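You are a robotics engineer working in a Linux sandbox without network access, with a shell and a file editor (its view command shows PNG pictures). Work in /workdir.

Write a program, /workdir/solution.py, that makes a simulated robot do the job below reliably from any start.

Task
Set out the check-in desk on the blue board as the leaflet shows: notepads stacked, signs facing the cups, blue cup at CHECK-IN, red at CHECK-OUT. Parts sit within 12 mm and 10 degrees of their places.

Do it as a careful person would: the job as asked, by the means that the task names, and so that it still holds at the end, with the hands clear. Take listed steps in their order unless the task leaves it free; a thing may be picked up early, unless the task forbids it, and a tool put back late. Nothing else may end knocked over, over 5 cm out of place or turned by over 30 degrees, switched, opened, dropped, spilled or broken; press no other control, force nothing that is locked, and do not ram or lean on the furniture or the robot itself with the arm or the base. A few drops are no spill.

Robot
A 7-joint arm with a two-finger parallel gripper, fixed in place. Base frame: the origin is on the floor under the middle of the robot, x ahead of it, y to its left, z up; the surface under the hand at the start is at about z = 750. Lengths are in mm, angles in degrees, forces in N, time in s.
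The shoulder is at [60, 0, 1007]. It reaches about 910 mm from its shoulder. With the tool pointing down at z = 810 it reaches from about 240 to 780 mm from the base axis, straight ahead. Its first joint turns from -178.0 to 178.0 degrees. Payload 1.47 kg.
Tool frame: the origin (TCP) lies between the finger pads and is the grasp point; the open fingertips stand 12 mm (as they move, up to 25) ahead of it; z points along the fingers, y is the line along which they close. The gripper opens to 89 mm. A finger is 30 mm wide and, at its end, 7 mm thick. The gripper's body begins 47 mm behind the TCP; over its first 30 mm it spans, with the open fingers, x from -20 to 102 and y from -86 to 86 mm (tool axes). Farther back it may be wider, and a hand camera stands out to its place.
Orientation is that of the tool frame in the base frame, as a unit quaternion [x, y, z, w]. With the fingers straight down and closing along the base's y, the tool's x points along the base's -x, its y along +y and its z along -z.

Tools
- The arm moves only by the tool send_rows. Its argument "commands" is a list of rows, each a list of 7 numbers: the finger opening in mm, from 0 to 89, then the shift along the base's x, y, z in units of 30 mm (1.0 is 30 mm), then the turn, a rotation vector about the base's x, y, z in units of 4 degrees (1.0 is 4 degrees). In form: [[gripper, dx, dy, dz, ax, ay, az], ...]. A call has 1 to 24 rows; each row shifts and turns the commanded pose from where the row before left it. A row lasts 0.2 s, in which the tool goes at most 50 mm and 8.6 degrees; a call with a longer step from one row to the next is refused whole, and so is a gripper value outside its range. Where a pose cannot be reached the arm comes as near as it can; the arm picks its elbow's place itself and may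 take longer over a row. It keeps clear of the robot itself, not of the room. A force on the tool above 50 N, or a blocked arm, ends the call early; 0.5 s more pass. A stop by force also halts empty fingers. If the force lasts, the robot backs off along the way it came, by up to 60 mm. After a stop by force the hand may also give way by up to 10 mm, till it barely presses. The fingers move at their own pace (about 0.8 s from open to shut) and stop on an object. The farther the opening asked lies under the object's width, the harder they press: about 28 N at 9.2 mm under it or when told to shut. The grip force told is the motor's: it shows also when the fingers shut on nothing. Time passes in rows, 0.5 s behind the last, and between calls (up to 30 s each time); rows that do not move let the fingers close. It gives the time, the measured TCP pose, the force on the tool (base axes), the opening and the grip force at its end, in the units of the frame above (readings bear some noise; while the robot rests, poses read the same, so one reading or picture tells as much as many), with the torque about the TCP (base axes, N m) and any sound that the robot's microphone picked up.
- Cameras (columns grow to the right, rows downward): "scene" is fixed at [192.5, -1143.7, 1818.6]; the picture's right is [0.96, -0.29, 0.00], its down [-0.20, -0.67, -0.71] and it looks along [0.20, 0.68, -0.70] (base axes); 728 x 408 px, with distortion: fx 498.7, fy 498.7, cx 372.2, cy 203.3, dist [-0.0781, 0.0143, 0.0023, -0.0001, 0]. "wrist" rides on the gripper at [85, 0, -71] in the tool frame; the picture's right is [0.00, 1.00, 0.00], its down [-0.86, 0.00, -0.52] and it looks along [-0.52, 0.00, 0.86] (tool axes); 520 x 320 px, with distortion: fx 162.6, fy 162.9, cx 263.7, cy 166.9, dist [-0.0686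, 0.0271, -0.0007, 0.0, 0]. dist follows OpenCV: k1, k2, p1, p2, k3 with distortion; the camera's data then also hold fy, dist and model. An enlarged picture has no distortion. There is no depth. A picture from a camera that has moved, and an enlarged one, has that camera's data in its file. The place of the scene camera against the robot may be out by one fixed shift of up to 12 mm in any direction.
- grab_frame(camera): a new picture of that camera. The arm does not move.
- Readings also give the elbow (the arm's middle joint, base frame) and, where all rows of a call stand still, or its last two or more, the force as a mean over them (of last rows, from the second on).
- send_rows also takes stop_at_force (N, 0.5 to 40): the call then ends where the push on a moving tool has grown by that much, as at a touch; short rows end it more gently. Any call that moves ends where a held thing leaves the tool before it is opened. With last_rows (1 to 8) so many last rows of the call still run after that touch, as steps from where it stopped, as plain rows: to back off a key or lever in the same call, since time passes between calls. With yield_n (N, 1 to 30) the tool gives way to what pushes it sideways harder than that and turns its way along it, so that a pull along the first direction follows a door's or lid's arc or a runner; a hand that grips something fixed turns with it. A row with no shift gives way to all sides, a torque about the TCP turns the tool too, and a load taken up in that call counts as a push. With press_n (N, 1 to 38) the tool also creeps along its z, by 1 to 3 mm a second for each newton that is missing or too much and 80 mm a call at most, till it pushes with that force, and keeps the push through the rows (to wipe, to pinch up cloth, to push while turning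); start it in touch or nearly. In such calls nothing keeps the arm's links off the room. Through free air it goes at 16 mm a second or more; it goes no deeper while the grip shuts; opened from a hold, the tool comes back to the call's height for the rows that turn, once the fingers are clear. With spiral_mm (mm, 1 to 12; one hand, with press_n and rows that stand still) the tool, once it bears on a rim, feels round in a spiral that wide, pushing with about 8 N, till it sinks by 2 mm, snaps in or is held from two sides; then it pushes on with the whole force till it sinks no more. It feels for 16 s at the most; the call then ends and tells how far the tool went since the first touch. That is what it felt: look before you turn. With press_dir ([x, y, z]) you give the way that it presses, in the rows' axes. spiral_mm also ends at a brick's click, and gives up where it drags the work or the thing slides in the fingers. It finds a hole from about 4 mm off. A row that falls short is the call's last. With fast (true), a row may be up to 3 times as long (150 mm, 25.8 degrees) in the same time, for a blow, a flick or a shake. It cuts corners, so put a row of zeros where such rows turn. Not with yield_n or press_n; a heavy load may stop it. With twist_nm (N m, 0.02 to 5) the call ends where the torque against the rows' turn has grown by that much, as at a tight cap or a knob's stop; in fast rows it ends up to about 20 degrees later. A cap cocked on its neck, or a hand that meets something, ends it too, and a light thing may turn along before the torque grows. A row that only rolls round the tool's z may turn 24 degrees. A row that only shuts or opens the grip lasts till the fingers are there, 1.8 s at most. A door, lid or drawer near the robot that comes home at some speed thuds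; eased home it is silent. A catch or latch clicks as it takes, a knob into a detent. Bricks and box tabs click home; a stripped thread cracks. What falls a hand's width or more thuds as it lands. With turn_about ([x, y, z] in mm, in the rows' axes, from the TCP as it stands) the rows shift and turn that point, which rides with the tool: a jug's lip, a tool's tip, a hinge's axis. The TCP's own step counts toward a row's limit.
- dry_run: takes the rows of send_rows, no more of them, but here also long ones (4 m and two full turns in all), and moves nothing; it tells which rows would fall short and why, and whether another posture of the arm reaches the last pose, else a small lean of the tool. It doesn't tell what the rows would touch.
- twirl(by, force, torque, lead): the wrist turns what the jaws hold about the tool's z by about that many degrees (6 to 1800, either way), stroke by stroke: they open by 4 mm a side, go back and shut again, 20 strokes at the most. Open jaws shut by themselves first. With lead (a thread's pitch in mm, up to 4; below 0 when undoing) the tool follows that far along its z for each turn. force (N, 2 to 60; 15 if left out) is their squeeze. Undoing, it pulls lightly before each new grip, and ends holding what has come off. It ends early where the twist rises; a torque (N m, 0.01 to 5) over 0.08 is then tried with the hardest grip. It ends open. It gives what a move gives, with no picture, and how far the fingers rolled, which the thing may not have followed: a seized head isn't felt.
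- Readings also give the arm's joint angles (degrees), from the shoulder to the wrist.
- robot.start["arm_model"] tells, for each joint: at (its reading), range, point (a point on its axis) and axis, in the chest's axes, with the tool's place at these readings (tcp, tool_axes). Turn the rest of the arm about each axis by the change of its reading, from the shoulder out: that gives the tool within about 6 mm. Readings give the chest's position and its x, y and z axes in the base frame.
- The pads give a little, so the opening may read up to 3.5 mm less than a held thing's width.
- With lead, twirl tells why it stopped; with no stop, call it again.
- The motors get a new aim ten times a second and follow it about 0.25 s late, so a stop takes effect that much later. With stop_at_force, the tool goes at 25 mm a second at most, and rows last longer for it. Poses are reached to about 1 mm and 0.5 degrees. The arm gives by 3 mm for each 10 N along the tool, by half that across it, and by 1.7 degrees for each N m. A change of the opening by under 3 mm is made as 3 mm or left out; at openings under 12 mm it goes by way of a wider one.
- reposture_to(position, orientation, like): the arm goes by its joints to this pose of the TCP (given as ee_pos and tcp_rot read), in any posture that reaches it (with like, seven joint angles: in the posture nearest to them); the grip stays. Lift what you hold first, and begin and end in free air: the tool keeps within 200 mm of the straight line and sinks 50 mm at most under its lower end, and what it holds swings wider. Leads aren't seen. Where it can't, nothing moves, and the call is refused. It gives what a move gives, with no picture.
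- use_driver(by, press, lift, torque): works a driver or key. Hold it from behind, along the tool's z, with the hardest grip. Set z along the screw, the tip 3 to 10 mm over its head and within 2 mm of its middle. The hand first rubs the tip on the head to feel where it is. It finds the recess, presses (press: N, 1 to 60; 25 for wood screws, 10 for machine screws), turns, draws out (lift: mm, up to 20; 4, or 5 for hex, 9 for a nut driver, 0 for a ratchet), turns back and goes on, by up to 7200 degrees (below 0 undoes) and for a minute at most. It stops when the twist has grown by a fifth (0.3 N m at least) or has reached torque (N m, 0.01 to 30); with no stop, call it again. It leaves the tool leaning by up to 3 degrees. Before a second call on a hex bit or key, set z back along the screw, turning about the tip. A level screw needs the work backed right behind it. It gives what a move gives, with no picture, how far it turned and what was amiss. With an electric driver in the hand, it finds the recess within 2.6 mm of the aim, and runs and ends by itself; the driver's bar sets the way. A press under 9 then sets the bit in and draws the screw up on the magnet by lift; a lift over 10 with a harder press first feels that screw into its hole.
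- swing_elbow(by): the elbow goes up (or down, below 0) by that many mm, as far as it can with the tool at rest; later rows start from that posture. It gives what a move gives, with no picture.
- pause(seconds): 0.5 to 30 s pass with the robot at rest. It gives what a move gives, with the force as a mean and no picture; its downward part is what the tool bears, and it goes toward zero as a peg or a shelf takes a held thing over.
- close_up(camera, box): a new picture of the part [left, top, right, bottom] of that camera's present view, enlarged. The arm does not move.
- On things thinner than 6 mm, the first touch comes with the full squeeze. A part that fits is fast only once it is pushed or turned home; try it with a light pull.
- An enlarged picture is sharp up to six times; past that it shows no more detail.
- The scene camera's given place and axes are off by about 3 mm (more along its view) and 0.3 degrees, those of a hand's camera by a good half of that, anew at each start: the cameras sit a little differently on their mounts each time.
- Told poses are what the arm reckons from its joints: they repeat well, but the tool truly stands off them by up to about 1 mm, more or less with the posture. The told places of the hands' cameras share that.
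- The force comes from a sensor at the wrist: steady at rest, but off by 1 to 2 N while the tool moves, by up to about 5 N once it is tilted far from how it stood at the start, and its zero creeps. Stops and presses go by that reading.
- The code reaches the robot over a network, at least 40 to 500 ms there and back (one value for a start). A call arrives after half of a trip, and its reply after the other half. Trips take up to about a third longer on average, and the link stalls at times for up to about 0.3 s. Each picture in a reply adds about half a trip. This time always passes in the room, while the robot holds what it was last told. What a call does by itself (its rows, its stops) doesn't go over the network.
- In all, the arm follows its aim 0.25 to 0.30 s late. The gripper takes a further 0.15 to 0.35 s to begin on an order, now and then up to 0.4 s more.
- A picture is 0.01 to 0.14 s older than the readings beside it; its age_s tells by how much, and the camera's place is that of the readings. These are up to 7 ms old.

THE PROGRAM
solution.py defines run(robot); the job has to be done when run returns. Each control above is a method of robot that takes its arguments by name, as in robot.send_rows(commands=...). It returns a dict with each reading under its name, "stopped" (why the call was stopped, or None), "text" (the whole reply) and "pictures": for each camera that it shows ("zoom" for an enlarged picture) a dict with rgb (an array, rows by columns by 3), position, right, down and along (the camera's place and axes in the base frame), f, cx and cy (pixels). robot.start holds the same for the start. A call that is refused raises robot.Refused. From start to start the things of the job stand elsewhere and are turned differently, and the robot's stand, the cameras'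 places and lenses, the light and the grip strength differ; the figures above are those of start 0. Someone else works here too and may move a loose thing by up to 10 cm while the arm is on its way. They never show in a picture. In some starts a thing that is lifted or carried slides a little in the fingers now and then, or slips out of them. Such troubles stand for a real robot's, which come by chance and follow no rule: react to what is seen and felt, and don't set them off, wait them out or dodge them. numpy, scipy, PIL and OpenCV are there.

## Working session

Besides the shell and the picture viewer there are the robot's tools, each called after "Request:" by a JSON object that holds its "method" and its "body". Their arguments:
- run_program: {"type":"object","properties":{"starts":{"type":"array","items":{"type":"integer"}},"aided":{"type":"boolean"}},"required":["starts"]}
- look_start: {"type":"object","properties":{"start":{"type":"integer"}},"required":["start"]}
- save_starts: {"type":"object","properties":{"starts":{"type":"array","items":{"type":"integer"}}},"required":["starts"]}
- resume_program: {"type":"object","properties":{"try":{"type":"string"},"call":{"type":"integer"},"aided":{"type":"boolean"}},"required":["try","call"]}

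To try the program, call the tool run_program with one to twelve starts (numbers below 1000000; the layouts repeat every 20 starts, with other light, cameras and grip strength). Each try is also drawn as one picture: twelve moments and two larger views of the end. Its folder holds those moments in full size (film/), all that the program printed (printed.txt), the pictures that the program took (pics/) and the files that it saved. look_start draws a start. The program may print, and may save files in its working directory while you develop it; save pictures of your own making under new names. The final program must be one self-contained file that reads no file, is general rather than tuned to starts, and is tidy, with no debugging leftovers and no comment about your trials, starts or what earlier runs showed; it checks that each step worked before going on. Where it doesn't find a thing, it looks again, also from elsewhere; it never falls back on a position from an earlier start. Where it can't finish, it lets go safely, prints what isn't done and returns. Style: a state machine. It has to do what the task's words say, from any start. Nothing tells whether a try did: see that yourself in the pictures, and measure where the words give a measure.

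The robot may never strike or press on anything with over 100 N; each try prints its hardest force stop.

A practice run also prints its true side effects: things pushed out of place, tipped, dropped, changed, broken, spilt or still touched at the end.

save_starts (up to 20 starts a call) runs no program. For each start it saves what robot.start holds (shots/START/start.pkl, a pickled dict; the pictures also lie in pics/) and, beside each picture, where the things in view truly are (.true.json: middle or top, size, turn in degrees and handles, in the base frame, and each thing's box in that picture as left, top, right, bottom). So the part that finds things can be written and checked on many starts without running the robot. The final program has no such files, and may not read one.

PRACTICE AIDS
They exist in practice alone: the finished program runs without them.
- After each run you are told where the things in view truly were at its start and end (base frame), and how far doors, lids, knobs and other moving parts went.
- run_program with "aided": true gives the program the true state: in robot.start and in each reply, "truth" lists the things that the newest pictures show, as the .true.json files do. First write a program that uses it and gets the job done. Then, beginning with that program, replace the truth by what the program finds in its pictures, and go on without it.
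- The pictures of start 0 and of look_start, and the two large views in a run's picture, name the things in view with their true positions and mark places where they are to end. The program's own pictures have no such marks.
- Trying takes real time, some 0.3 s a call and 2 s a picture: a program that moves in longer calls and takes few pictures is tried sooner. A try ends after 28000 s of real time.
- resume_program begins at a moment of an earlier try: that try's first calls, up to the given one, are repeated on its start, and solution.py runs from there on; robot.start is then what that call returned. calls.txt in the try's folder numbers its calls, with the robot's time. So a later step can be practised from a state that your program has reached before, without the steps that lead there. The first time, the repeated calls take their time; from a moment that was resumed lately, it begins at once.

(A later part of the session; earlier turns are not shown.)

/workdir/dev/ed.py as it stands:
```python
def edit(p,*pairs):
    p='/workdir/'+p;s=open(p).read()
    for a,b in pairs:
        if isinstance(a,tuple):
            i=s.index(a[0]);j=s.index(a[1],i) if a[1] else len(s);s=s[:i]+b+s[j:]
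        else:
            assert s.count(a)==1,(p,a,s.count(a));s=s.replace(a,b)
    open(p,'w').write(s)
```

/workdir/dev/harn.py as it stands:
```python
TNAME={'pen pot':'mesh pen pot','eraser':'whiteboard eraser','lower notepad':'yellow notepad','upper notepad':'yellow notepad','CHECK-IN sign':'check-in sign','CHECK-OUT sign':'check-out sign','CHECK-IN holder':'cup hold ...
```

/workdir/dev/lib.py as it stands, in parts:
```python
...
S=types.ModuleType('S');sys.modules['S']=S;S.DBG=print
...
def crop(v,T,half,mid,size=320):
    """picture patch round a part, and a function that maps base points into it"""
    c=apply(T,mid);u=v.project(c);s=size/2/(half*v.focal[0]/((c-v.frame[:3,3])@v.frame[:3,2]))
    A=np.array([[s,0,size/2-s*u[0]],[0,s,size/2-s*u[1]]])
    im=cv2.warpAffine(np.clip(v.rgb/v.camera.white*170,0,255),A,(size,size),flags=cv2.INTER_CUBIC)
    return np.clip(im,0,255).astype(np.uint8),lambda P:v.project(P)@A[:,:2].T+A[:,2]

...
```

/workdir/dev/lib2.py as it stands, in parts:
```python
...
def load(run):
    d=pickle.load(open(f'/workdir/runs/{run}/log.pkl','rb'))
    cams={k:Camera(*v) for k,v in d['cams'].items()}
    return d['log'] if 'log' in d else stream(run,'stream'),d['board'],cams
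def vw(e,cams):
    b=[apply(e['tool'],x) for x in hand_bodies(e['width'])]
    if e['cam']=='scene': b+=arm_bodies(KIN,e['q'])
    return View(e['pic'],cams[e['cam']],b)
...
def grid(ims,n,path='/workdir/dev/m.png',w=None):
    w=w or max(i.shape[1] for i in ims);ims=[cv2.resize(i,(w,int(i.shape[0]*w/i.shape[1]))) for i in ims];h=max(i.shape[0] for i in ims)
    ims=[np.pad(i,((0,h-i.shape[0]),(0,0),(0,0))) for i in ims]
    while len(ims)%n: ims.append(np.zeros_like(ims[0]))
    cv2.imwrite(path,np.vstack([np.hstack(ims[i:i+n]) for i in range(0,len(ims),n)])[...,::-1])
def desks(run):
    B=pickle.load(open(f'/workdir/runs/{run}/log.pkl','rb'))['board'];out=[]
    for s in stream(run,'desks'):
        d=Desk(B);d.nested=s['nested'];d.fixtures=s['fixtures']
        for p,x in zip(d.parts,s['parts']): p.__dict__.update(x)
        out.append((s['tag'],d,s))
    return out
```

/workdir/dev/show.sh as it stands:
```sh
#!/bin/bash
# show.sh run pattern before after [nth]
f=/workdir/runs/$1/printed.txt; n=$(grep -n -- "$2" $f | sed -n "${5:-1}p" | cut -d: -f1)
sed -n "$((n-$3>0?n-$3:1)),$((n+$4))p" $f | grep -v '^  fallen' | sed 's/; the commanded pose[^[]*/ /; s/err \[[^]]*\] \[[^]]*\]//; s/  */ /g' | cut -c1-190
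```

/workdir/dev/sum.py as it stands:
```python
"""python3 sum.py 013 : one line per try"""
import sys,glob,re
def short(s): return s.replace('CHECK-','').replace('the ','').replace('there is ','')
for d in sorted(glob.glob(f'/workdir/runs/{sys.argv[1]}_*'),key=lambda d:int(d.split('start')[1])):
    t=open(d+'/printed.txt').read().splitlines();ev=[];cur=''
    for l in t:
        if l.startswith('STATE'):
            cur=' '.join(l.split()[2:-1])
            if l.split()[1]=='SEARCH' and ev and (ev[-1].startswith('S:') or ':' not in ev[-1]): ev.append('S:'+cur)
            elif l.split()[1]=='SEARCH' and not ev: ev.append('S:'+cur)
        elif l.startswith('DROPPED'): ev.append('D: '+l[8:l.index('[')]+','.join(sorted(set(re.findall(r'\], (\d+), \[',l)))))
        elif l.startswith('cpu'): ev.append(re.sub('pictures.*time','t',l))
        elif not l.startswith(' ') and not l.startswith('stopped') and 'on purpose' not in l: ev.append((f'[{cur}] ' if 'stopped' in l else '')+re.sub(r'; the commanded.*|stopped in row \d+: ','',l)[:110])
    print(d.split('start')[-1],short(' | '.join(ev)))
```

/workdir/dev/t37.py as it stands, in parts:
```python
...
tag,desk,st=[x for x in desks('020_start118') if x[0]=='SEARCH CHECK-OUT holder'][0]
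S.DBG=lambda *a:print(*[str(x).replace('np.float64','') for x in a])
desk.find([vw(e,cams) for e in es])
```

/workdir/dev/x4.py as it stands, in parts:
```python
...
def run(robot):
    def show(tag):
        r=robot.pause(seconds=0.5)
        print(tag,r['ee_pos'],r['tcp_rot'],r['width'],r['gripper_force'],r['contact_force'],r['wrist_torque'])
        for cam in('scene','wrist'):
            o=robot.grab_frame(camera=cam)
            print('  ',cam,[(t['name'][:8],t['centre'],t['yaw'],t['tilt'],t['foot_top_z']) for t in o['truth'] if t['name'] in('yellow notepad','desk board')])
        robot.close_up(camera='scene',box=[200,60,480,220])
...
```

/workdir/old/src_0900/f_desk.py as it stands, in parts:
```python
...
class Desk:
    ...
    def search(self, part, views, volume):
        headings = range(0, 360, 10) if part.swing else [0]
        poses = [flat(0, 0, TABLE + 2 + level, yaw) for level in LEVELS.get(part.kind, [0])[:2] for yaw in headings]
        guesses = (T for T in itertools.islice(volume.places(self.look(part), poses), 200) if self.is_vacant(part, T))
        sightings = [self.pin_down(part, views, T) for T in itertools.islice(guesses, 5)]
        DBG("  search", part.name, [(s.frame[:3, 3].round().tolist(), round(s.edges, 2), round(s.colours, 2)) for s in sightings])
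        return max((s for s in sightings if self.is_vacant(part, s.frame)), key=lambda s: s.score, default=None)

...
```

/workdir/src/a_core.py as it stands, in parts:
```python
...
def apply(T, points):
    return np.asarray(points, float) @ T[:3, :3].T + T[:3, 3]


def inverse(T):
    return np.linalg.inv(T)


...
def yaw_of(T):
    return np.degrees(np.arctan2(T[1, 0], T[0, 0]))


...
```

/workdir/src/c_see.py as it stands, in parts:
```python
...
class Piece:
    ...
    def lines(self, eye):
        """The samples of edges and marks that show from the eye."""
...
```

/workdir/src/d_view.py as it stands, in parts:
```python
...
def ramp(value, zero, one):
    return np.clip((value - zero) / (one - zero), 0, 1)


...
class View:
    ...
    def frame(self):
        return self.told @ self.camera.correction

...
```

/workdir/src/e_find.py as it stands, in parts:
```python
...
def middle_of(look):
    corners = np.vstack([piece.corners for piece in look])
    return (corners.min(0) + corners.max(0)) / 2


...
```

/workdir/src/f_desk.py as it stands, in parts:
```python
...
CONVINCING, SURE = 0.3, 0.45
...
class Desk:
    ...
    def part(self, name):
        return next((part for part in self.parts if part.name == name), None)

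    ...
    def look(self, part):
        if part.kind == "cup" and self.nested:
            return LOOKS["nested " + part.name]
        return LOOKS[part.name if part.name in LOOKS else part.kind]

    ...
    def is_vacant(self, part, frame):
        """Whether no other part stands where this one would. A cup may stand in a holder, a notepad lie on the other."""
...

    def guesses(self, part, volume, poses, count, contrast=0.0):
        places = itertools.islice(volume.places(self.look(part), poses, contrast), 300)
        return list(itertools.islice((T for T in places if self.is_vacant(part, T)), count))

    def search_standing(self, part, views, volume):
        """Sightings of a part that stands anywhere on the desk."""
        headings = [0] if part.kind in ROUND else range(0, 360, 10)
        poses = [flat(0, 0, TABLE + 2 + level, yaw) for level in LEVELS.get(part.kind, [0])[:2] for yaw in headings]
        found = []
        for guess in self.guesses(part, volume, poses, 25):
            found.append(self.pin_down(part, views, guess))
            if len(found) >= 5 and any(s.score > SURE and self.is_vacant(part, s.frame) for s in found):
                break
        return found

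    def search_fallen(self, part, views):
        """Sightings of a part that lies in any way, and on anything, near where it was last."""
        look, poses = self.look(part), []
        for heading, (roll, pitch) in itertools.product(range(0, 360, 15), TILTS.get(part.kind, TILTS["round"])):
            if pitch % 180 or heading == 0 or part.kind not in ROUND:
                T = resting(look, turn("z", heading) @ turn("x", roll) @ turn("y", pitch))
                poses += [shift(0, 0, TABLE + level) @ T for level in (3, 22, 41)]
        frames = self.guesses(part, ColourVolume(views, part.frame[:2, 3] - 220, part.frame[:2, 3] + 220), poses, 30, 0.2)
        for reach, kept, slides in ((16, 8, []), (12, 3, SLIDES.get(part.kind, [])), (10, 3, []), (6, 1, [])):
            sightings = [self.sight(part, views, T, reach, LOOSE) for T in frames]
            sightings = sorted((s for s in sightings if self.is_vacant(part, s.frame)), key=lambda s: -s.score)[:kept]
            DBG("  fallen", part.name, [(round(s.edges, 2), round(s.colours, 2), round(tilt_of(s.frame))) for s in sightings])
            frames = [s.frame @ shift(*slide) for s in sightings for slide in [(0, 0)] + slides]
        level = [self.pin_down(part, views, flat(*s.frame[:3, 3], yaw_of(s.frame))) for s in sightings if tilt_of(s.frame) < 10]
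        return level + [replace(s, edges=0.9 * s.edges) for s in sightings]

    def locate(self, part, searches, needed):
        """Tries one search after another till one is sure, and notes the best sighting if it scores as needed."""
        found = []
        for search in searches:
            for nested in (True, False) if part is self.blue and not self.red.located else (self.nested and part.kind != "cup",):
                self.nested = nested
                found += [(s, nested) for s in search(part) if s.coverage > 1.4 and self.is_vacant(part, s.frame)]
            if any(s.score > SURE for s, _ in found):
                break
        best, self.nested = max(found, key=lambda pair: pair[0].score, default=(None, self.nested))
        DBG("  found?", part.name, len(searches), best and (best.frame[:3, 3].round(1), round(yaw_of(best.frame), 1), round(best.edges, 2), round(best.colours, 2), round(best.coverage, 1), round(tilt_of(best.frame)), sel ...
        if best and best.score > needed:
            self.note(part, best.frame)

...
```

Request:
{"method": "run_program", "body": {"starts": [122,131,132,134,139,120], "aided": true}}

```text
start 122: the program ran to its end; ended at 224 s after 124 calls; force stops 0; side effects: none; picture: runs/028_start122/film.png
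truly, at the start (base frame, mm): mesh pen pot middle [521.0, -404.0, 800.0], turned -85.0 degrees; whiteboard eraser middle [536.0, 337.0, 769.0], turned 5.0 degrees; yellow notepad middle [330.0, 390.0, 792.0], turned -88.0 degrees; yellow notepad middle [328.0, -465.0, 792.0], turned -85.0 degrees; hand gel middle [705.0, -239.0, 802.0], turned -97.0 degrees; check-in sign middle [731.0, -405.0, 770.0], turned 162.0 degrees; check-out sign middle [745.0, 287.0, 770.0], turned 11.0 degrees; cup holder middle [702.0, 11.0, 765.0], turned -79.0 degrees; blue paper cup middle [715.0, 164.0, 790.0], turned -93.0 degrees; cup holder middle [715.0, -94.0, 765.0], turned -82.0 degrees; red paper cup middle [715.0, 164.0, 798.0], turned -93.0 degrees; left notepad cover middle [330.0, 389.0, 795.0], turned to -0.0 degrees (shut 0.0, open 182.0); desk board middle [445.0, -50.0, 773.0], turned -90.0 degrees; check-out sign face middle [748.0, 269.0, 793.0], turned to -0.9 degrees (shut -55.0, open 60.0); sign rest middle [745.0, 287.0, 760.0], turned -170.0 degrees
truly, at the end (base frame, mm): mesh pen pot middle [521.0, -404.0, 800.0], turned -85.0 degrees; whiteboard eraser middle [536.0, 337.0, 769.0], turned 5.0 degrees; yellow notepad middle [542.0, -48.0, 788.0], turned -90.0 degrees; yellow notepad middle [542.0, -51.0, 782.0], turned -90.0 degrees; hand gel middle [705.0, -239.0, 802.0], turned -97.0 degrees; check-in sign middle [731.0, -405.0, 770.0], turned 162.0 degrees; check-out sign middle [745.0, 287.0, 770.0], turned 11.0 degrees; cup holder middle [702.0, 11.0, 765.0], turned -79.0 degrees; blue paper cup middle [715.0, 164.0, 790.0], turned -93.0 degrees; cup holder middle [715.0, -94.0, 765.0], turned -82.0 degrees; red paper cup middle [715.0, 164.0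, 798.0], turned -93.0 degrees; left notepad cover middle [542.0, -49.0, 791.0], turned to -0.0 degrees (shut 0.0, open 182.0); desk board middle [445.0, -50.0, 773.0], turned -90.0 degrees; right notepad cover middle [542.0, -52.0, 785.0], turned to -0.0 degrees (shut 0.0, open 182.0)
truly, parts that move: left notepad cover turns from 0 (shut) to 182 (open) degrees: -0 at the start, -0 to -0 on the way, -0 at the end; check-out sign face turns from -55 (shut) to 60 (open) degrees: -0.9 at the start, -0.9 to -0.9 on the way, -0.9 at the end; right notepad cover turns from 0 (shut) to 182 (open) degrees: -0 at the start, -0 to -0 on the way, -0 at the end; check-in sign face turns from -55 (shut) to 60 (open) degrees: -0.9 at the start, -0.9 to -0.9 on the way, -0.9 at the end

start 131: the program ran to its end; ended at 207 s after 126 calls; force stops 0; side effects: none; picture: runs/028_start131/film.png
truly, at the start (base frame, mm): mesh pen pot middle [511.0, -355.0, 800.0], turned -95.0 degrees; whiteboard eraser middle [530.0, 370.0, 769.0], turned 0.0 degrees; yellow notepad middle [350.0, 400.0, 792.0], turned -88.0 degrees; yellow notepad middle [320.0, -447.0, 792.0], turned -96.0 degrees; hand gel middle [704.0, -185.0, 802.0], turned -98.0 degrees; check-in sign middle [725.0, -341.0, 770.0], turned 178.0 degrees; check-out sign middle [721.0, 354.0, 770.0], turned -3.0 degrees; cup holder middle [701.0, 56.0, 765.0], turned -99.0 degrees; blue paper cup middle [716.0, 210.0, 790.0], turned -107.0 degrees; cup holder middle [721.0, -60.0, 765.0], turned -101.0 degrees; red paper cup middle [716.0, 210.0, 798.0], turned -107.0 degrees; desk board middle [445.0, 0.0, 773.0], turned -90.0 degrees; left notepad cover middle [350.0, 399.0, 795.0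], turned to -0.0 degrees (shut 0.0, open 182.0)
truly, at the end (base frame, mm): mesh pen pot middle [511.0, -355.0, 800.0], turned -95.0 degrees; whiteboard eraser middle [530.0, 370.0, 769.0], turned 0.0 degrees; yellow notepad middle [543.0, 2.0, 782.0], turned -90.0 degrees; yellow notepad middle [543.0, 1.0, 788.0], turned -90.0 degrees; hand gel middle [704.0, -185.0, 802.0], turned -98.0 degrees; check-in sign middle [725.0, -341.0, 770.0], turned 178.0 degrees; check-out sign middle [721.0, 354.0, 770.0], turned -3.0 degrees; cup holder middle [701.0, 56.0, 765.0], turned -99.0 degrees; blue paper cup middle [716.0, 210.0, 790.0], turned -107.0 degrees; cup holder middle [721.0, -60.0, 765.0], turned -101.0 degrees; red paper cup middle [716.0, 210.0, 798.0], turned -107.0 degrees; right notepad cover middle [543.0, 0.0, 791.0], turned to -0.0 degrees (shut 0.0, open 182.0); desk board middle [445.0, 0.0, 773.0], turned -90.0 degrees; left notepad cover middle [543.0, 2.0, 785.0], turned to -0.0 degrees (shut 0.0, open 182.0)
truly, parts that move: left notepad cover turns from 0 (shut) to 182 (open) degrees: -0 at the start, -0 to -0 on the way, -0 at the end; right notepad cover turns from 0 (shut) to 182 (open) degrees: -0 at the start, -0 to -0 on the way, -0 at the end; check-in sign face turns from -55 (shut) to 60 (open) degrees: -0.9 at the start, -0.9 to -0.9 on the way, -0.9 at the end; check-out sign face turns from -55 (shut) to 60 (open) degrees: -0.9 at the start, -0.9 to -0.9 on the way, -0.9 at the end

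start 132: the program ran to its end; ended at 251 s after 132 calls; force stops 0; side effects: none; picture: runs/028_start132/film.png
truly, at the start (base frame, mm): mesh pen pot middle [497.0, -548.0, 800.0], turned -91.0 degrees; whiteboard eraser middle [523.0, 154.0, 769.0], turned 11.0 degrees; yellow notepad middle [340.0, 229.0, 792.0], turned -87.0 degrees; yellow notepad middle [342.0, -604.0, 792.0], turned -88.0 degrees; hand gel middle [738.0, -390.0, 802.0], turned -68.0 degrees; check-out sign middle [718.0, 153.0, 770.0], turned -3.0 degrees; cup holder middle [728.0, -146.0, 765.0], turned -110.0 degrees; blue paper cup middle [735.0, -26.0, 790.0], turned -96.0 degrees; cup holder middle [740.0, -255.0, 765.0], turned -109.0 degrees; red paper cup middle [735.0, -26.0, 798.0], turned -96.0 degrees; right notepad cover middle [342.0, -604.0, 795.0], turned to -0.0 degrees (shut 0.0, open 182.0); notepad rest middle [342.0, -604.0, 770.0], turned -88.0 degrees; desk board middle [445.0, -200.0, 773.0], turned -90.0 degrees
truly, at the end (base frame, mm): mesh pen pot middle [497.0, -548.0, 800.0], turned -91.0 degrees; whiteboard eraser middle [523.0, 154.0, 769.0], turned 11.0 degrees; yellow notepad middle [543.0, -200.0, 788.0], turned -90.0 degrees; yellow notepad middle [543.0, -203.0, 782.0], turned -90.0 degrees; hand gel middle [738.0, -390.0, 802.0], turned -68.0 degrees; check-in sign middle [717.0, -565.0, 770.0], turned -176.0 degrees; check-out sign middle [718.0, 153.0, 770.0], turned -3.0 degrees; cup holder middle [728.0, -146.0, 765.0], turned -110.0 degrees; blue paper cup middle [735.0, -26.0, 790.0], turned -96.0 degrees; cup holder middle [740.0, -255.0, 765.0], turned -109.0 degrees; red paper cup middle [735.0, -26.0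, 798.0], turned -96.0 degrees; left notepad cover middle [543.0, -200.0, 791.0], turned to -0.0 degrees (shut 0.0, open 182.0); desk board middle [445.0, -200.0, 773.0], turned -90.0 degrees; right notepad cover middle [543.0, -204.0, 785.0], turned to -0.0 degrees (shut 0.0, open 182.0)
truly, parts that move: right notepad cover turns from 0 (shut) to 182 (open) degrees: -0 at the start, -0 to -0 on the way, -0 at the end; left notepad cover turns from 0 (shut) to 182 (open) degrees: -0 at the start, -0 to -0 on the way, -0 at the end; check-out sign face turns from -55 (shut) to 60 (open) degrees: -0.9 at the start, -0.9 to -0.9 on the way, -0.9 at the end; check-in sign face turns from -55 (shut) to 60 (open) degrees: -0.9 at the start, -0.9 to -0.9 on the way, -0.9 at the end

start 134: the program ran to its end; ended at 214 s after 127 calls; force stops 0; side effects: none; picture: runs/028_start134/film.png
truly, at the start (base frame, mm): mesh pen pot middle [553.0, -374.0, 800.0], turned -102.0 degrees; whiteboard eraser middle [513.0, 380.0, 769.0], turned 0.0 degrees; yellow notepad middle [323.0, 401.0, 792.0], turned -87.0 degrees; yellow notepad middle [357.0, -417.0, 792.0], turned -92.0 degrees; hand gel middle [729.0, -178.0, 802.0], turned -64.0 degrees; check-in sign middle [736.0, -361.0, 770.0], turned 163.0 degrees; check-out sign middle [716.0, 338.0, 770.0], turned -3.0 degrees; cup holder middle [711.0, 82.0, 765.0], turned -106.0 degrees; blue paper cup middle [714.0, 180.0, 790.0], turned -71.0 degrees; cup holder middle [721.0, -51.0, 765.0], turned -107.0 degrees; red paper cup middle [714.0, 180.0, 798.0], turned -71.0 degrees; right notepad cover middle [357.0, -418.0, 795.0], turned to -0.0 degrees (shut 0.0, open 182.0); desk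 board middle [445.0, 0.0, 773.0], turned -90.0 degrees; check-in sign face middle [742.0, -344.0, 793.0], turned to -0.9 degrees (shut -55.0, open 60.0); sign rest middle [736.0, -361.0, 760.0], turned -17.0 degrees
truly, at the end (base frame, mm): mesh pen pot middle [553.0, -374.0, 800.0], turned -102.0 degrees; whiteboard eraser middle [513.0, 380.0, 769.0], turned 0.0 degrees; yellow notepad middle [543.0, 2.0, 782.0], turned -90.0 degrees; yellow notepad middle [543.0, 1.0, 788.0], turned -90.0 degrees; hand gel middle [729.0, -178.0, 802.0], turned -64.0 degrees; check-in sign middle [736.0, -361.0, 770.0], turned 163.0 degrees; check-out sign middle [716.0, 338.0, 770.0], turned -3.0 degrees; cup holder middle [711.0, 82.0, 765.0], turned -106.0 degrees; blue paper cup middle [714.0, 180.0, 790.0], turned -71.0 degrees; cup holder middle [721.0, -51.0, 765.0], turned -107.0 degrees; red paper cup middle [714.0, 180.0, 798.0], turned -71.0 degrees; right notepad cover middle [543.0, 0.0, 791.0], turned to -0.0 degrees (shut 0.0, open 182.0); desk board middle [445.0, 0.0, 773.0], turned -90.0 degrees; left notepad cover middle [543.0, 1.0, 785.0], turned to -0.0 degrees (shut 0.0, open 182.0)
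truly, parts that move: right notepad cover turns from 0 (shut) to 182 (open) degrees: -0 at the start, -0 to -0 on the way, -0 at the end; check-in sign face turns from -55 (shut) to 60 (open) degrees: -0.9 at the start, -0.9 to -0.9 on the way, -0.9 at the end; left notepad cover turns from 0 (shut) to 182 (open) degrees: -0 at the start, -0 to -0 on the way, -0 at the end; check-out sign face turns from -55 (shut) to 60 (open) degrees: -0.9 at the start, -0.9 to -0.9 on the way, -0.9 at the end

start 139: the program ran to its end; ended at 211 s after 123 calls; force stops 0; side effects: none; picture: runs/028_start139/film.png
truly, at the start (base frame, mm): mesh pen pot middle [527.0, -370.0, 800.0], turned -90.0 degrees; whiteboard eraser middle [527.0, 373.0, 769.0], turned 11.0 degrees; yellow notepad middle [331.0, 400.0, 792.0], turned -90.0 degrees; yellow notepad middle [362.0, -441.0, 792.0], turned -85.0 degrees; hand gel middle [741.0, -179.0, 802.0], turned -115.0 degrees; check-in sign middle [702.0, -337.0, 770.0], turned 175.0 degrees; check-out sign middle [736.0, 342.0, 770.0], turned 2.0 degrees; cup holder middle [728.0, 71.0, 765.0], turned -98.0 degrees; blue paper cup middle [732.0, 219.0, 790.0], turned -104.0 degrees; cup holder middle [707.0, -60.0, 765.0], turned -61.0 degrees; red paper cup middle [732.0, 219.0, 798.0], turned -104.0 degrees; left notepad cover middle [331.0, 399.0, 795.0], turned to -0.0 degrees (shut 0.0, open 182.0); notepad rest middle [331.0, 400.0, 770.0], turned -90.0 degrees
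truly, at the end (base frame, mm): mesh pen pot middle [527.0, -370.0, 800.0], turned -90.0 degrees; whiteboard eraser middle [527.0, 373.0, 769.0], turned 11.0 degrees; yellow notepad middle [543.0, 0.0, 782.0], turned -90.0 degrees; yellow notepad middle [543.0, 0.0, 788.0], turned -90.0 degrees; hand gel middle [741.0, -179.0, 802.0], turned -115.0 degrees; check-in sign middle [702.0, -337.0, 770.0], turned 175.0 degrees; cup holder middle [728.0, 71.0, 765.0], turned -98.0 degrees; blue paper cup middle [732.0, 219.0, 790.0], turned -104.0 degrees; cup holder middle [707.0, -60.0, 765.0], turned -61.0 degrees; red paper cup middle [732.0, 219.0, 798.0], turned -104.0 degrees; right notepad cover middle [543.0, 0.0, 791.0], turned to -0.0 degrees (shut 0.0, open 182.0); desk board middle [445.0, 0.0, 773.0], turned -90.0 degrees; left notepad cover middle [543.0, 0.0, 785.0], turned to -0.0 degrees (shut 0.0, open 182.0)
truly, parts that move: left notepad cover turns from 0 (shut) to 182 (open) degrees: -0 at the start, -0 to 0.1 on the way, -0 at the end; right notepad cover turns from 0 (shut) to 182 (open) degrees: -0 at the start, -0 to -0 on the way, -0 at the end; check-in sign face turns from -55 (shut) to 60 (open) degrees: -0.9 at the start, -0.9 to -0.9 on the way, -0.9 at the end; check-out sign face turns from -55 (shut) to 60 (open) degrees: -0.9 at the start, -0.9 to -0.9 on the way, -0.9 at the end

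start 120: the program ran to its end; ended at 215 s after 130 calls; force stops 0; side effects: none; picture: runs/028_start120/film.png
truly, at the start (base frame, mm): mesh pen pot middle [509.0, -446.0, 800.0], turned -98.0 degrees; whiteboard eraser middle [535.0, 257.0, 769.0], turned -2.0 degrees; yellow notepad middle [321.0, 317.0, 792.0], turned -95.0 degrees; yellow notepad middle [335.0, -530.0, 792.0], turned -93.0 degrees; hand gel middle [714.0, -262.0, 802.0], turned -98.0 degrees; check-in sign middle [737.0, -454.0, 770.0], turned -163.0 degrees; check-out sign middle [729.0, 240.0, 770.0], turned -4.0 degrees; cup holder middle [708.0, -15.0, 765.0], turned -86.0 degrees; blue paper cup middle [706.0, 123.0, 790.0], turned -89.0 degrees; cup holder middle [692.0, -160.0, 765.0], turned -92.0 degrees; red paper cup middle [706.0, 123.0, 798.0], turned -89.0 degrees; desk board middle [445.0, -100.0, 773.0], turned -90.0 degrees
truly, at the end (base frame, mm): mesh pen pot middle [509.0, -446.0, 800.0], turned -98.0 degrees; whiteboard eraser middle [535.0, 257.0, 769.0], turned -2.0 degrees; yellow notepad middle [543.0, -99.0, 788.0], turned -90.0 degrees; yellow notepad middle [543.0, -99.0, 782.0], turned -90.0 degrees; hand gel middle [714.0, -262.0, 802.0], turned -98.0 degrees; check-out sign middle [729.0, 240.0, 770.0], turned -4.0 degrees; cup holder middle [708.0, -15.0, 765.0], turned -86.0 degrees; blue paper cup middle [706.0, 123.0, 790.0], turned -89.0 degrees; cup holder middle [692.0, -160.0, 765.0], turned -92.0 degrees; red paper cup middle [706.0, 123.0, 798.0], turned -89.0 degrees; left notepad cover middle [543.0, -99.0, 791.0], turned to -0.0 degrees (shut 0.0, open 182.0); desk board middle [445.0, -100.0, 773.0], turned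 -90.0 degrees; right notepad cover middle [543.0, -100.0, 785.0], turned to -0.0 degrees (shut 0.0, open 182.0)
truly, parts that move: left notepad cover turns from 0 (shut) to 182 (open) degrees: -0 at the start, -0 to -0 on the way, -0 at the end; right notepad cover turns from 0 (shut) to 182 (open) degrees: -0 at the start, -0 to -0 on the way, -0 at the end; check-out sign face turns from -55 (shut) to 60 (open) degrees: -0.9 at the start, -0.9 to -0.9 on the way, -0.9 at the end; check-in sign face turns from -55 (shut) to 60 (open) degrees: -0.9 at the start, -0.9 to -0.9 on the way, -0.9 at the end
```

```bash
cd /workdir && grep -h "^PADS" runs/028_*/printed.txt | grep -v verify | cut -c6-150; python3 dev/sum.py 028 | cut -c1-120; dev/show.sh 028_start132 'STATE TAKE lower' 0 28; cat /tmp/m2.txt
```

```text
set_down lower notepad [438.7, -98.3, 842.0] [([523.0, -98.0, 824.0], -89.0, 12)]
push lower notepad [392.6, -99.0, 806.7] [([523.0, -99.0, 782.0], -89.0, 0)]
set_down upper notepad [422.0, -103.7, 847.7] [([507.0, -98.0, 829.0], -90.0, 12), ([543.0, -99.0, 782.0], -90.0, 0)]
push upper notepad [376.0, -104.4, 812.6] [([508.0, -98.0, 788.0], -89.0, 0), ([543.0, -99.0, 782.0], -90.0, 0)]
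set_down lower notepad [438.6, -46.9, 842.4] [([529.0, -51.0, 822.0], -90.0, 12)]
push lower notepad [391.6, -46.5, 807.4] [([530.0, -51.0, 782.0], -90.0, 0)]
set_down upper notepad [421.8, -54.7, 848.1] [([513.0, -48.0, 827.0], -91.0, 13), ([540.0, -51.0, 782.0], -90.0, 0)]
push upper notepad [375.1, -54.7, 812.8] [([514.0, -48.0, 788.0], -91.0, 0), ([540.0, -51.0, 782.0], -90.0, 0)]
set_down lower notepad [439.3, -1.1, 842.4] [([528.0, 2.0, 823.0], -90.0, 12)]
push lower notepad [393.2, -2.0, 806.6] [([528.0, 2.0, 782.0], -90.0, 0)]
set_down upper notepad [422.4, 4.3, 847.8] [([543.0, 2.0, 782.0], -90.0, 0), ([507.0, 0.0, 829.0], -91.0, 12)]
push upper notepad [375.9, 5.1, 814.4] [([543.0, 2.0, 782.0], -90.0, 0), ([508.0, 0.0, 788.0], -91.0, 0)]
set_down lower notepad [439.1, -199.5, 842.1] [([523.0, -203.0, 823.0], -90.0, 12)]
push lower notepad [393.2, -200.1, 806.0] [([523.0, -203.0, 782.0], -90.0, 0)]
set_down upper notepad [422.0, -205.1, 847.6] [([505.0, -199.0, 829.0], -89.0, 12), ([543.0, -203.0, 782.0], -90.0, 0)]
push upper notepad [375.2, -204.8, 812.7] [([506.0, -199.0, 788.0], -90.0, 0), ([543.0, -203.0, 782.0], -90.0, 0)]
set_down lower notepad [438.3, -3.0, 842.1] [([522.0, 3.0, 824.0], -90.0, 12)]
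push lower notepad [391.2, -3.4, 806.7] [([523.0, 3.0, 782.0], -90.0, 0)]
set_down upper notepad [420.7, 4.9, 848.0] [([543.0, 2.0, 782.0], -90.0, 0), ([504.0, 1.0, 830.0], -91.0, 12)]
push upper notepad [375.4, 5.6, 813.2] [([543.0, 2.0, 782.0], -90.0, 0), ([506.0, 1.0, 788.0], -91.0, 0)]
set_down lower notepad [438.1, -3.4, 841.6] [([524.0, 1.0, 822.0], -90.0, 12)]
push lower notepad [392.4, -4.1, 808.1] [([525.0, 1.0, 782.0], -89.0, 0)]
set_down upper notepad [422.0, 3.6, 848.3] [([543.0, 0.0, 782.0], -90.0, 0), ([507.0, 0.0, 829.0], -90.0, 12)]
push upper notepad [374.9, 3.8, 813.1] [([543.0, 0.0, 782.0], -90.0, 0), ([508.0, 0.0, 788.0], -91.0, 0)]
120 PADS set_down lower notepad [438.7, -98.3, 842.0] [([523.0, -98.0, 824.0], -89.0, 12)] | PADS push lower notepad [39
122 PADS set_down lower notepad [438.6, -46.9, 842.4] [([529.0, -51.0, 822.0], -90.0, 12)] | PADS push lower notepad [39
131 PADS set_down lower notepad [439.3, -1.1, 842.4] [([528.0, 2.0, 823.0], -90.0, 12)] | PADS push lower notepad [393.2
132 PADS set_down lower notepad [439.1, -199.5, 842.1] [([523.0, -203.0, 823.0], -90.0, 12)] | PADS push lower notepad [
134 PADS set_down lower notepad [438.3, -3.0, 842.1] [([522.0, 3.0, 824.0], -90.0, 12)] | PADS push lower notepad [391.2
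139 PADS set_down lower notepad [438.1, -3.4, 841.6] [([524.0, 1.0, 822.0], -90.0, 12)] | PADS push lower notepad [392.4
STATE TAKE lower notepad 81.7
 at [ 208.8 -607.2 825.7] F [-2.1 0.5 -3. ] w 33.1 q [-95 50 0 83 66 79 -42]
 at [ 266.8 -604.8 797.7] F [-2.1 1.2 -2.9] w 33.1 q [-91 52 2 84 69 73 -43]
 confirm lower notepad [ 341.4 -601.1 790.1] 0.73 0.97 1.43 [1.4 0.5] TAKE ERR [-0.6 2.9 0.1 -0.2]
 at [ 265.5 -603.6 798.1] F [-1.9 0.8 -2.9] w 33.1 q [-91 52 2 84 70 72 -43]
 at [ 264.6 -603.7 822.1] F [-2.5 0.9 -3.7] w 33.1 q [-97 56 6 82 75 81 -47]
 grip 0 -> 6.0 27.9 F [-2.6 1. -3.3] [-0.03, -0.49, -0.16] [264.9, -603.9, 822.2]
STATE CARRY lower notepad 97.5
 at [ 264.9 -603.9 837.1] F [-2.3 1.1 -4.5] w 6.0 q [-97 54 6 83 75 81 -46]
 at [ 259.6 -304.1 821.9] F [-2.3 1.5 -4.2] w 6.0 q [-101 20 5 148 81 78 -78]
 at [ 439.6 -199.8 841.9] F [-2.4 1.1 -4. ] w 6.0 q [-76 10 25 159 126 67 -83]
STATE SET_DOWN lower notepad 116.8
PADS set_down lower notepad [439.1, -199.5, 842.1] [([523.0, -203.0, 823.0], -90.0, 12)]
 at [ 439.6 -199.8 816.9] F [-2.4 1.3 -3.3] w 6.0 q [-80 19 27 157 125 68 -90]
 grip 32 -> 31.9 0.4 F [-2.5 1. -3.3] [-0.04, -0.48, -0.15] [439.8, -199.9, 817.3]
 at [ 442.9 -199.8 794.8] F [-2. 1. -3.3] w 31.9 q [-71 10 32 152 130 38 -76]
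 at [ 428.9 -199.8 794.8] F [-1.6 0.9 -2.8] w 31.9 q [-72 8 31 154 128 40 -75]
 at [ 392.9 -199.7 806.8] F [-1.7 0.9 -2.5] w 31.9 q [-74 0 29 160 121 44 -70]
STATE PUSH lower notepad 131.4
PADS push lower notepad [393.2, -200.1, 806.0] [([523.0, -203.0, 782.0], -90.0, 0)]
 at [ 393.2 -200.1 856. ] F [-1.8 0.8 -2.6] w 31.9 q [-72 -14 28 163 113 44 -53]
 repo [ 404.5 -141.7 870.1] want [-52 -13 14 152 56 47 -42] q [-49 -13 12 152 56 46 -42] None
 repo [ 387.3 -199.7 895.5] want [-31 -11 0 141 0 50 -31] q [-30 -11 -1 141 0 50 -31] None
 at [ 387.3 -199.7 895.5] F [ 0.1 0.3 -1. ] w 31.9 q [-30 -11 -1 142 0 49 -31]
 grip 70 -> 70.0 0.0 F [-0.1 0.6 -0.9] [-0.09, -0.01, 0.0] [387.1, -200.3, 895.4]
 at [ 387.3 -199.7 820.5] F [ 0. 0.3 -0.5] w 70.0 q [-30 -1 -2 146 0 36 -32]
 at [ 387.3 -199.7 795.5] F [-0.2 0.4 -0.6] w 70.0 q [-30 2 -2 147 0 31 -32]
stopped: stopped in row 16: the force on the tool changed by as much as was asked [439.3, -200.5, 794.9] [-1.4 -0.1 -0.3]
 at [ 423.7 -200.3 795.1] F [ 0. 0.1 -0.6] w 70.0 q [-28 8 -1 140 0 33 -29]
13 130 eraser FAIL [ -1. 389.  12.] y0 -101 tilt 0 axis 0 [] 0
```

```bash
cd /workdir && dev/show.sh 023_start129 'DROPPED CHECK-IN sign' 3 60 | grep -v '^ at\|^ repo\|^ grip' ; grep -A12 'DROPPED CHECK-IN sign' runs/023_start129/printed.txt | grep fallen; grep 'fallen CHECK-IN' runs/023_start129/printed.txt | sed 's/np.float64//g' | cut -c1-220 | head; cat /tmp/m2.txt
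```

```text
STATE CARRY CHECK-IN sign 277.5
DROPPED CHECK-IN sign [448.5, -227.2, 900.0] {"('che', [492.0, -262.0, 779.0], 42, [756.0, 801.0])"}
stopped: let go on purpose [448.5, -227.2, 900.0] [-0.1 0.2 0.2]
carry: let go on purpose
STATE RECOVER CHECK-IN sign 295.6
STATE CHOOSE CHECK-IN sign 301.9
STATE SEARCH CHECK-IN sign 301.9
 found? eraser 1 (([ 562.4, -297.7, 755.9]), (0.6), (0.38), 0.78, (4.4), 0, True) ERR [ 0.4 1.3 -0.1 0.6]
 found? upper notepad 1 (([ 544.1, -100.8, 787.9]), (0.4), (0.59), 0.97, (3.1), 0, True) ERR [2.1 0.2 1.9 0.4]
 found? CHECK-IN sign 1 (([ 468.8, -226.4, 756. ]), (-60.3), (0.12), 0.43, (3.2), 0, True) ERR [-23.2 35.6 0. 19.7] tilt 42
 found? eraser 3 (([ 563.2, -300.4, 753.2]), (0.6), (0.39), 0.77, (4.5), 3, True) ERR [ 1.2 -1.4 -2.8 0.6]
 found? CHECK-IN sign 3 (([ 741.8, -248.3, 750.1]), (173.8), (0.33), 0.94, (1.4), 0, True) ERR [ 249.8 13.7 -5.9 -106.2] tilt 42
STATE CHOOSE CHECK-IN sign 332.7
STATE APPROACH CHECK-IN sign 332.7
 plan 10 8 (9.7, 1.2, (22.0), [-0.56, -0.0, -0.83], [-0.0, -25.0, 49.0], [-38.0, 35.0, 20.0, 106.0, -5.0, 8.0, -104.0], [395.0, 51.0, 756.0])
 confirm CHECK-IN sign [ 743.8 -259.2 750.1] 0.41 0.97 1.43 [11.1 0.3] APPROACH ERR [ 251.8 2.8 -5.9 -105.9] tilt 42
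STATE TAKE CHECK-IN sign 357.8
 confirm CHECK-IN sign [ 743.2 -264.8 750.1] 0.41 0.94 1.17 [5.6 0.1] TAKE ERR [ 251.2 -2.8 -5.9 -105.9] tilt 42
take: the CHECK-IN sign has moved
STATE RECOVER CHECK-IN sign 362.7
STATE CHOOSE CHECK-IN sign 367.8
STATE SEARCH CHECK-IN sign 367.8
  fallen CHECK-IN sign [((0.36), 0.8, 15), ((0.2), 0.82, 21), ((0.16), 0.86, 31), ((0.14), 0.8, 43), ((0.21), 0.53, 52), ((0.21), 0.51, 27), ((0.17), 0.61, 40), ((0.17), 0.59, 32)]
  fallen CHECK-IN sign [((0.41), 0.86, 19), ((0.43), 0.81, 24), ((0.37), 0.8, 17)]
  fallen CHECK-IN sign [((0.47), 0.84, 26), ((0.42), 0.85, 19), ((0.42), 0.85, 16)]
  fallen CHECK-IN sign [((0.46), 0.84, 25)]
  fallen CHECK-IN sign [((0.3), 0.9, 13), ((0.28), 0.93, 16), ((0.3), 0.86, 27), ((0.31), 0.74, 31), ((0.32), 0.58, 59), ((0.3), 0.62, 42), ((0.31), 0.57, 57), ((0.29), 0.59, 18)]
  fallen CHECK-IN sign [((0.33), 0.88, 24), ((0.33), 0.88, 24), ((0.32), 0.87, 24)]
  fallen CHECK-IN sign [((0.35), 0.88, 24), ((0.35), 0.87, 24), ((0.34), 0.88, 24)]
  fallen CHECK-IN sign [((0.35), 0.88, 24)]
  fallen CHECK-IN sign [((0.34), 0.86, 16), ((0.3), 0.87, 16), ((0.3), 0.75, 26), ((0.35), 0.58, 53), ((0.29), 0.6, 54), ((0.22), 0.64, 58), ((0.2), 0.68, 12), ((0.21), 0.6, 58)]
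  fallen CHECK-IN sign [((0.36), 0.86, 16), ((0.34), 0.87, 15), ((0.3), 0.74, 26)]
13 130 eraser FAIL [ -1. 389.  12.] y0 -101 tilt 0 axis 0 [] 0
```

```bash
cd /workdir/dev && cat > t42.py <<'EOF'
from lib2 import *
run,name=sys.argv[1],sys.argv[2];nth=int(sys.argv[3]) if len(sys.argv)>3 else 0
L,B,cams=load(run)
tag,desk,st=[x for x in desks(run) if x[0]=='SEARCH '+name][nth]
E=[];i=st['n']
while i<len(L) and L[i]['tag'].startswith('SEARCH') and len(E)<(int(sys.argv[4]) if len(sys.argv)>4 else 5): E.append(L[i]);i+=1
V=[vw(e,cams) for e in E];p=desk.part(name)
from harn import TNAME
print({str((t['centre'],t['yaw'],t['tilt'],t['foot_top_z'])) for e in E for t in e['truth'] if t['name']==TNAME[name]},p.frame[:3,3].round(),round(yaw_of(p.frame)))
S.DBG=lambda *a:print(*[str(x).replace('np.float64','') for x in a])
F=desk.search_fallen(p,V)
for s in F: print(s.frame[:3,3].round(),s.frame[:3,2].round(2),round(yaw_of(s.frame)),round(s.edges,2),round(s.colours,2),round(s.coverage,1),desk.is_vacant(p,s.frame))
ims=[];T=F[-1].frame
for v in V:
    im,m=crop(v,T,170,middle_of(desk.look(p)),420)
    for pc in desk.look(p):
        for u in m(apply(T,pc.lines(apply(inverse(T),v.frame[:3,3]))[:,:3])): cv2.circle(im,tuple(int(x) for x in u),1,(0,255,0),-1)
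    ims.append(im)
grid(ims[:6],3)
EOF
OMP_NUM_THREADS=1 python3 t42.py 023_start129 'CHECK-IN sign'
```

```text
{'([492.0, -262.0, 779.0], -170.0, 42, [756.0, 801.0])'} [ 460. -229.  756.] -52
  fallen CHECK-IN sign [((0.36), 0.8, 15), ((0.2), 0.82, 21), ((0.16), 0.86, 31), ((0.15), 0.8, 43), ((0.21), 0.52, 52), ((0.21), 0.51, 27), ((0.17), 0.6, 32), ((0.17), 0.61, 40)]
  fallen CHECK-IN sign [((0.41), 0.86, 19), ((0.43), 0.81, 24), ((0.37), 0.8, 17)]
  fallen CHECK-IN sign [((0.47), 0.84, 26), ((0.42), 0.85, 19), ((0.42), 0.85, 16)]
  fallen CHECK-IN sign [((0.46), 0.84, 25)]
[691. -80. 816.] [-0.1   0.42  0.9 ] 158 0.41 0.84 0.7 True
```

View /workdir/dev/m.png

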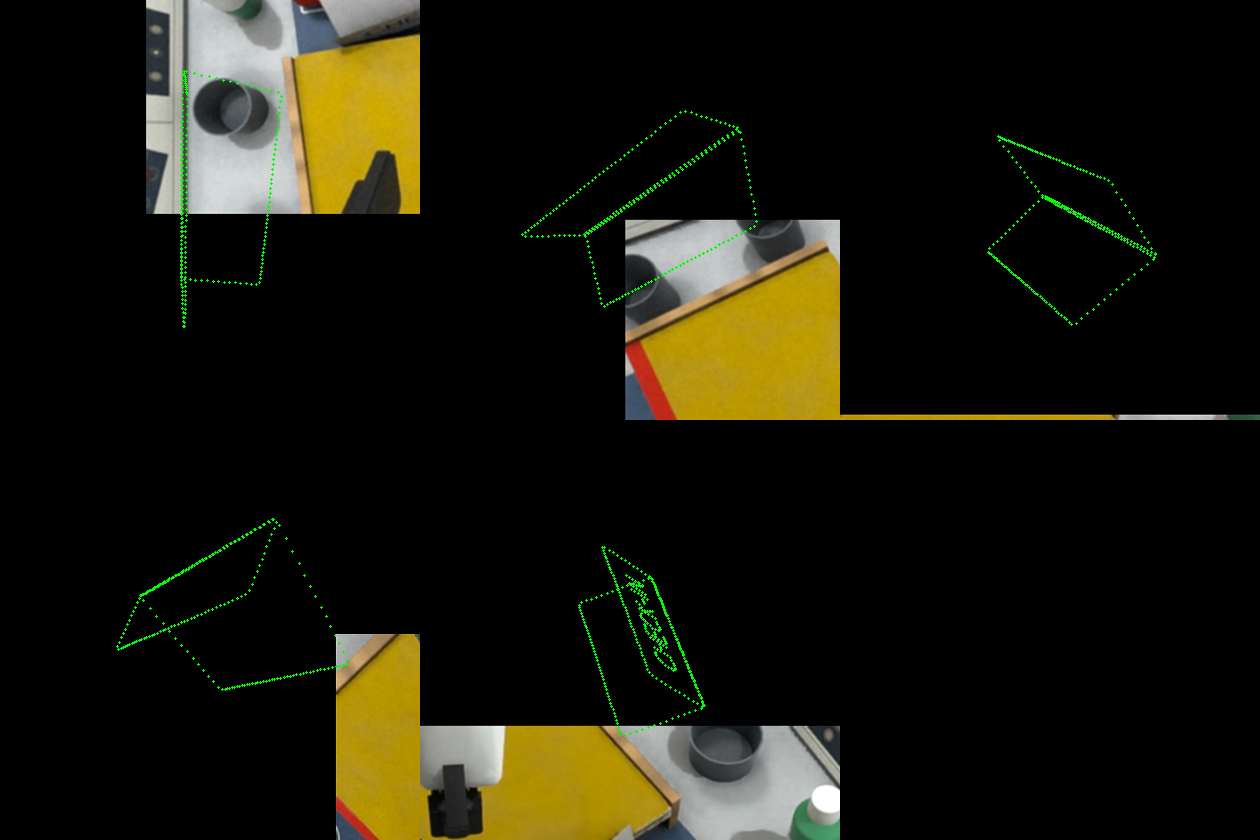

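```bash
cd /workdir && cat > /tmp/e.py <<'EOF'
import sys;sys.path.insert(0,'dev')
from ed import edit
edit('src/f_desk.py',
('''            sightings = sorted((s for s in sightings if self.is_vacant(part, s.frame)), key=lambda s: -s.score)[:kept]
''','''            sightings = sorted(sightings, key=lambda s: -self.merit(part, s))[:kept]
'''),
('''    def guesses(self''','''    def merit(self, part, sighting):
        """A sighting's score, less for one that is hardly in view or far from where the part was."""
        way = 0 if part.frame is None else np.linalg.norm((sighting.frame - part.frame)[:2, 3])
        return (sighting.score * self.is_vacant(part, sighting.frame)
                * ramp(sighting.coverage, 0.6, 2.0) * np.interp(way, (120, 320), (1, 0.75)))

    def guesses(self'''),
('''any(s.score > SURE and self.is_vacant(part, s.frame) for s in found)''','''any(self.merit(part, s) > SURE for s in found)'''),
('''                found += [(s, nested) for s in search(part) if s.coverage > 1.4 and self.is_vacant(part, s.frame)]
            if any(s.score > SURE for s, _ in found):
                break
        best, self.nested = max(found, key=lambda pair: pair[0].score, default=(None, self.nested))
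''','''                found += [(self.merit(part, s), s, nested) for s in search(part)]
            if any(merit > SURE for merit, _, _ in found):
                break
        merit, best, self.nested = max(found, key=lambda entry: entry[0], default=(0, None, self.nested))
'''),
('''        if best and best.score > needed:''','''        if merit > needed:'''),
)
EOF
python3 /tmp/e.py; cd dev; OMP_NUM_THREADS=1 python3 t42.py 023_start129 'CHECK-IN sign'; cat t38.py | head -30
```

```text
{'([492.0, -262.0, 779.0], -170.0, 42, [756.0, 801.0])'} [ 460. -229.  756.] -52
  fallen CHECK-IN sign [((0.36), 0.8, 15), ((0.21), 0.52, 52), ((0.15), 0.8, 43), ((0.17), 0.6, 32), ((0.17), 0.61, 40), ((0.19), 0.49, 30), ((0.13), 0.76, 36), ((0.22), 0.39, 42)]
  fallen CHECK-IN sign [((0.24), 0.55, 45), ((0.24), 0.52, 51), ((0.2), 0.6, 36)]
  fallen CHECK-IN sign [((0.28), 0.52, 45), ((0.28), 0.48, 51), ((0.27), 0.51, 52)]
  fallen CHECK-IN sign [((0.29), 0.52, 45)]
[ 382. -333.  784.] [-0.7  -0.01  0.71] 0 0.26 0.52 3.9 True
import glob,re,sys,numpy as np,collections
R=collections.defaultdict(list)
for d in sorted(sum((glob.glob(f'/workdir/runs/{r}_*') for r in sys.argv[1:]),[])):
    state=''
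    for l in open(d+'/printed.txt'):
        if l.startswith('STATE'): state=l.split()[1]
        m=re.match(r'  confirm (.*?) \[.*?\] (\S+) (\S+) (\S+) \[.*?\] (\w+) ERR \[(.*?)\](.*)',l)
        if m:
            e=np.array(m[6].split(),float)
            if np.linalg.norm(e[:3])<5 and 'tilt' not in m[7]: R[m[1].replace('CHECK-IN ','').replace('CHECK-OUT ','').replace('lower ','').replace('upper ',''),m[5]].append(float(m[2])*float(m[3]))
        m=re.match(r'  found\? (.*?) (\d) \(\(\[.*?\]\), \(.*?\), \((.*?)\), (.*?), .* ERR \[(.*?)\](.*)',l)
        if m and state in('SURVEY','INSPECT'):
            e=np.array(m[5].split(),float)
            if np.linalg.norm(e[:3])<5: R[m[1].replace('CHECK-IN ','').replace('CHECK-OUT ','').replace('lower ','').replace('upper ',''),state].append(float(m[3])*float(m[4]))
for n in sorted({k[0] for k in R}):
    print(f'{n:9}',' | '.join(f'{s[:4]} {min(R[n,s]):.2f} {np.percentile(R[n,s],10):.2f} {np.median(R[n,s]):.2f}' for s in('SURVEY','APPROACH','TAKE','VERIFY','INSPECT') if R[n,s]))
```

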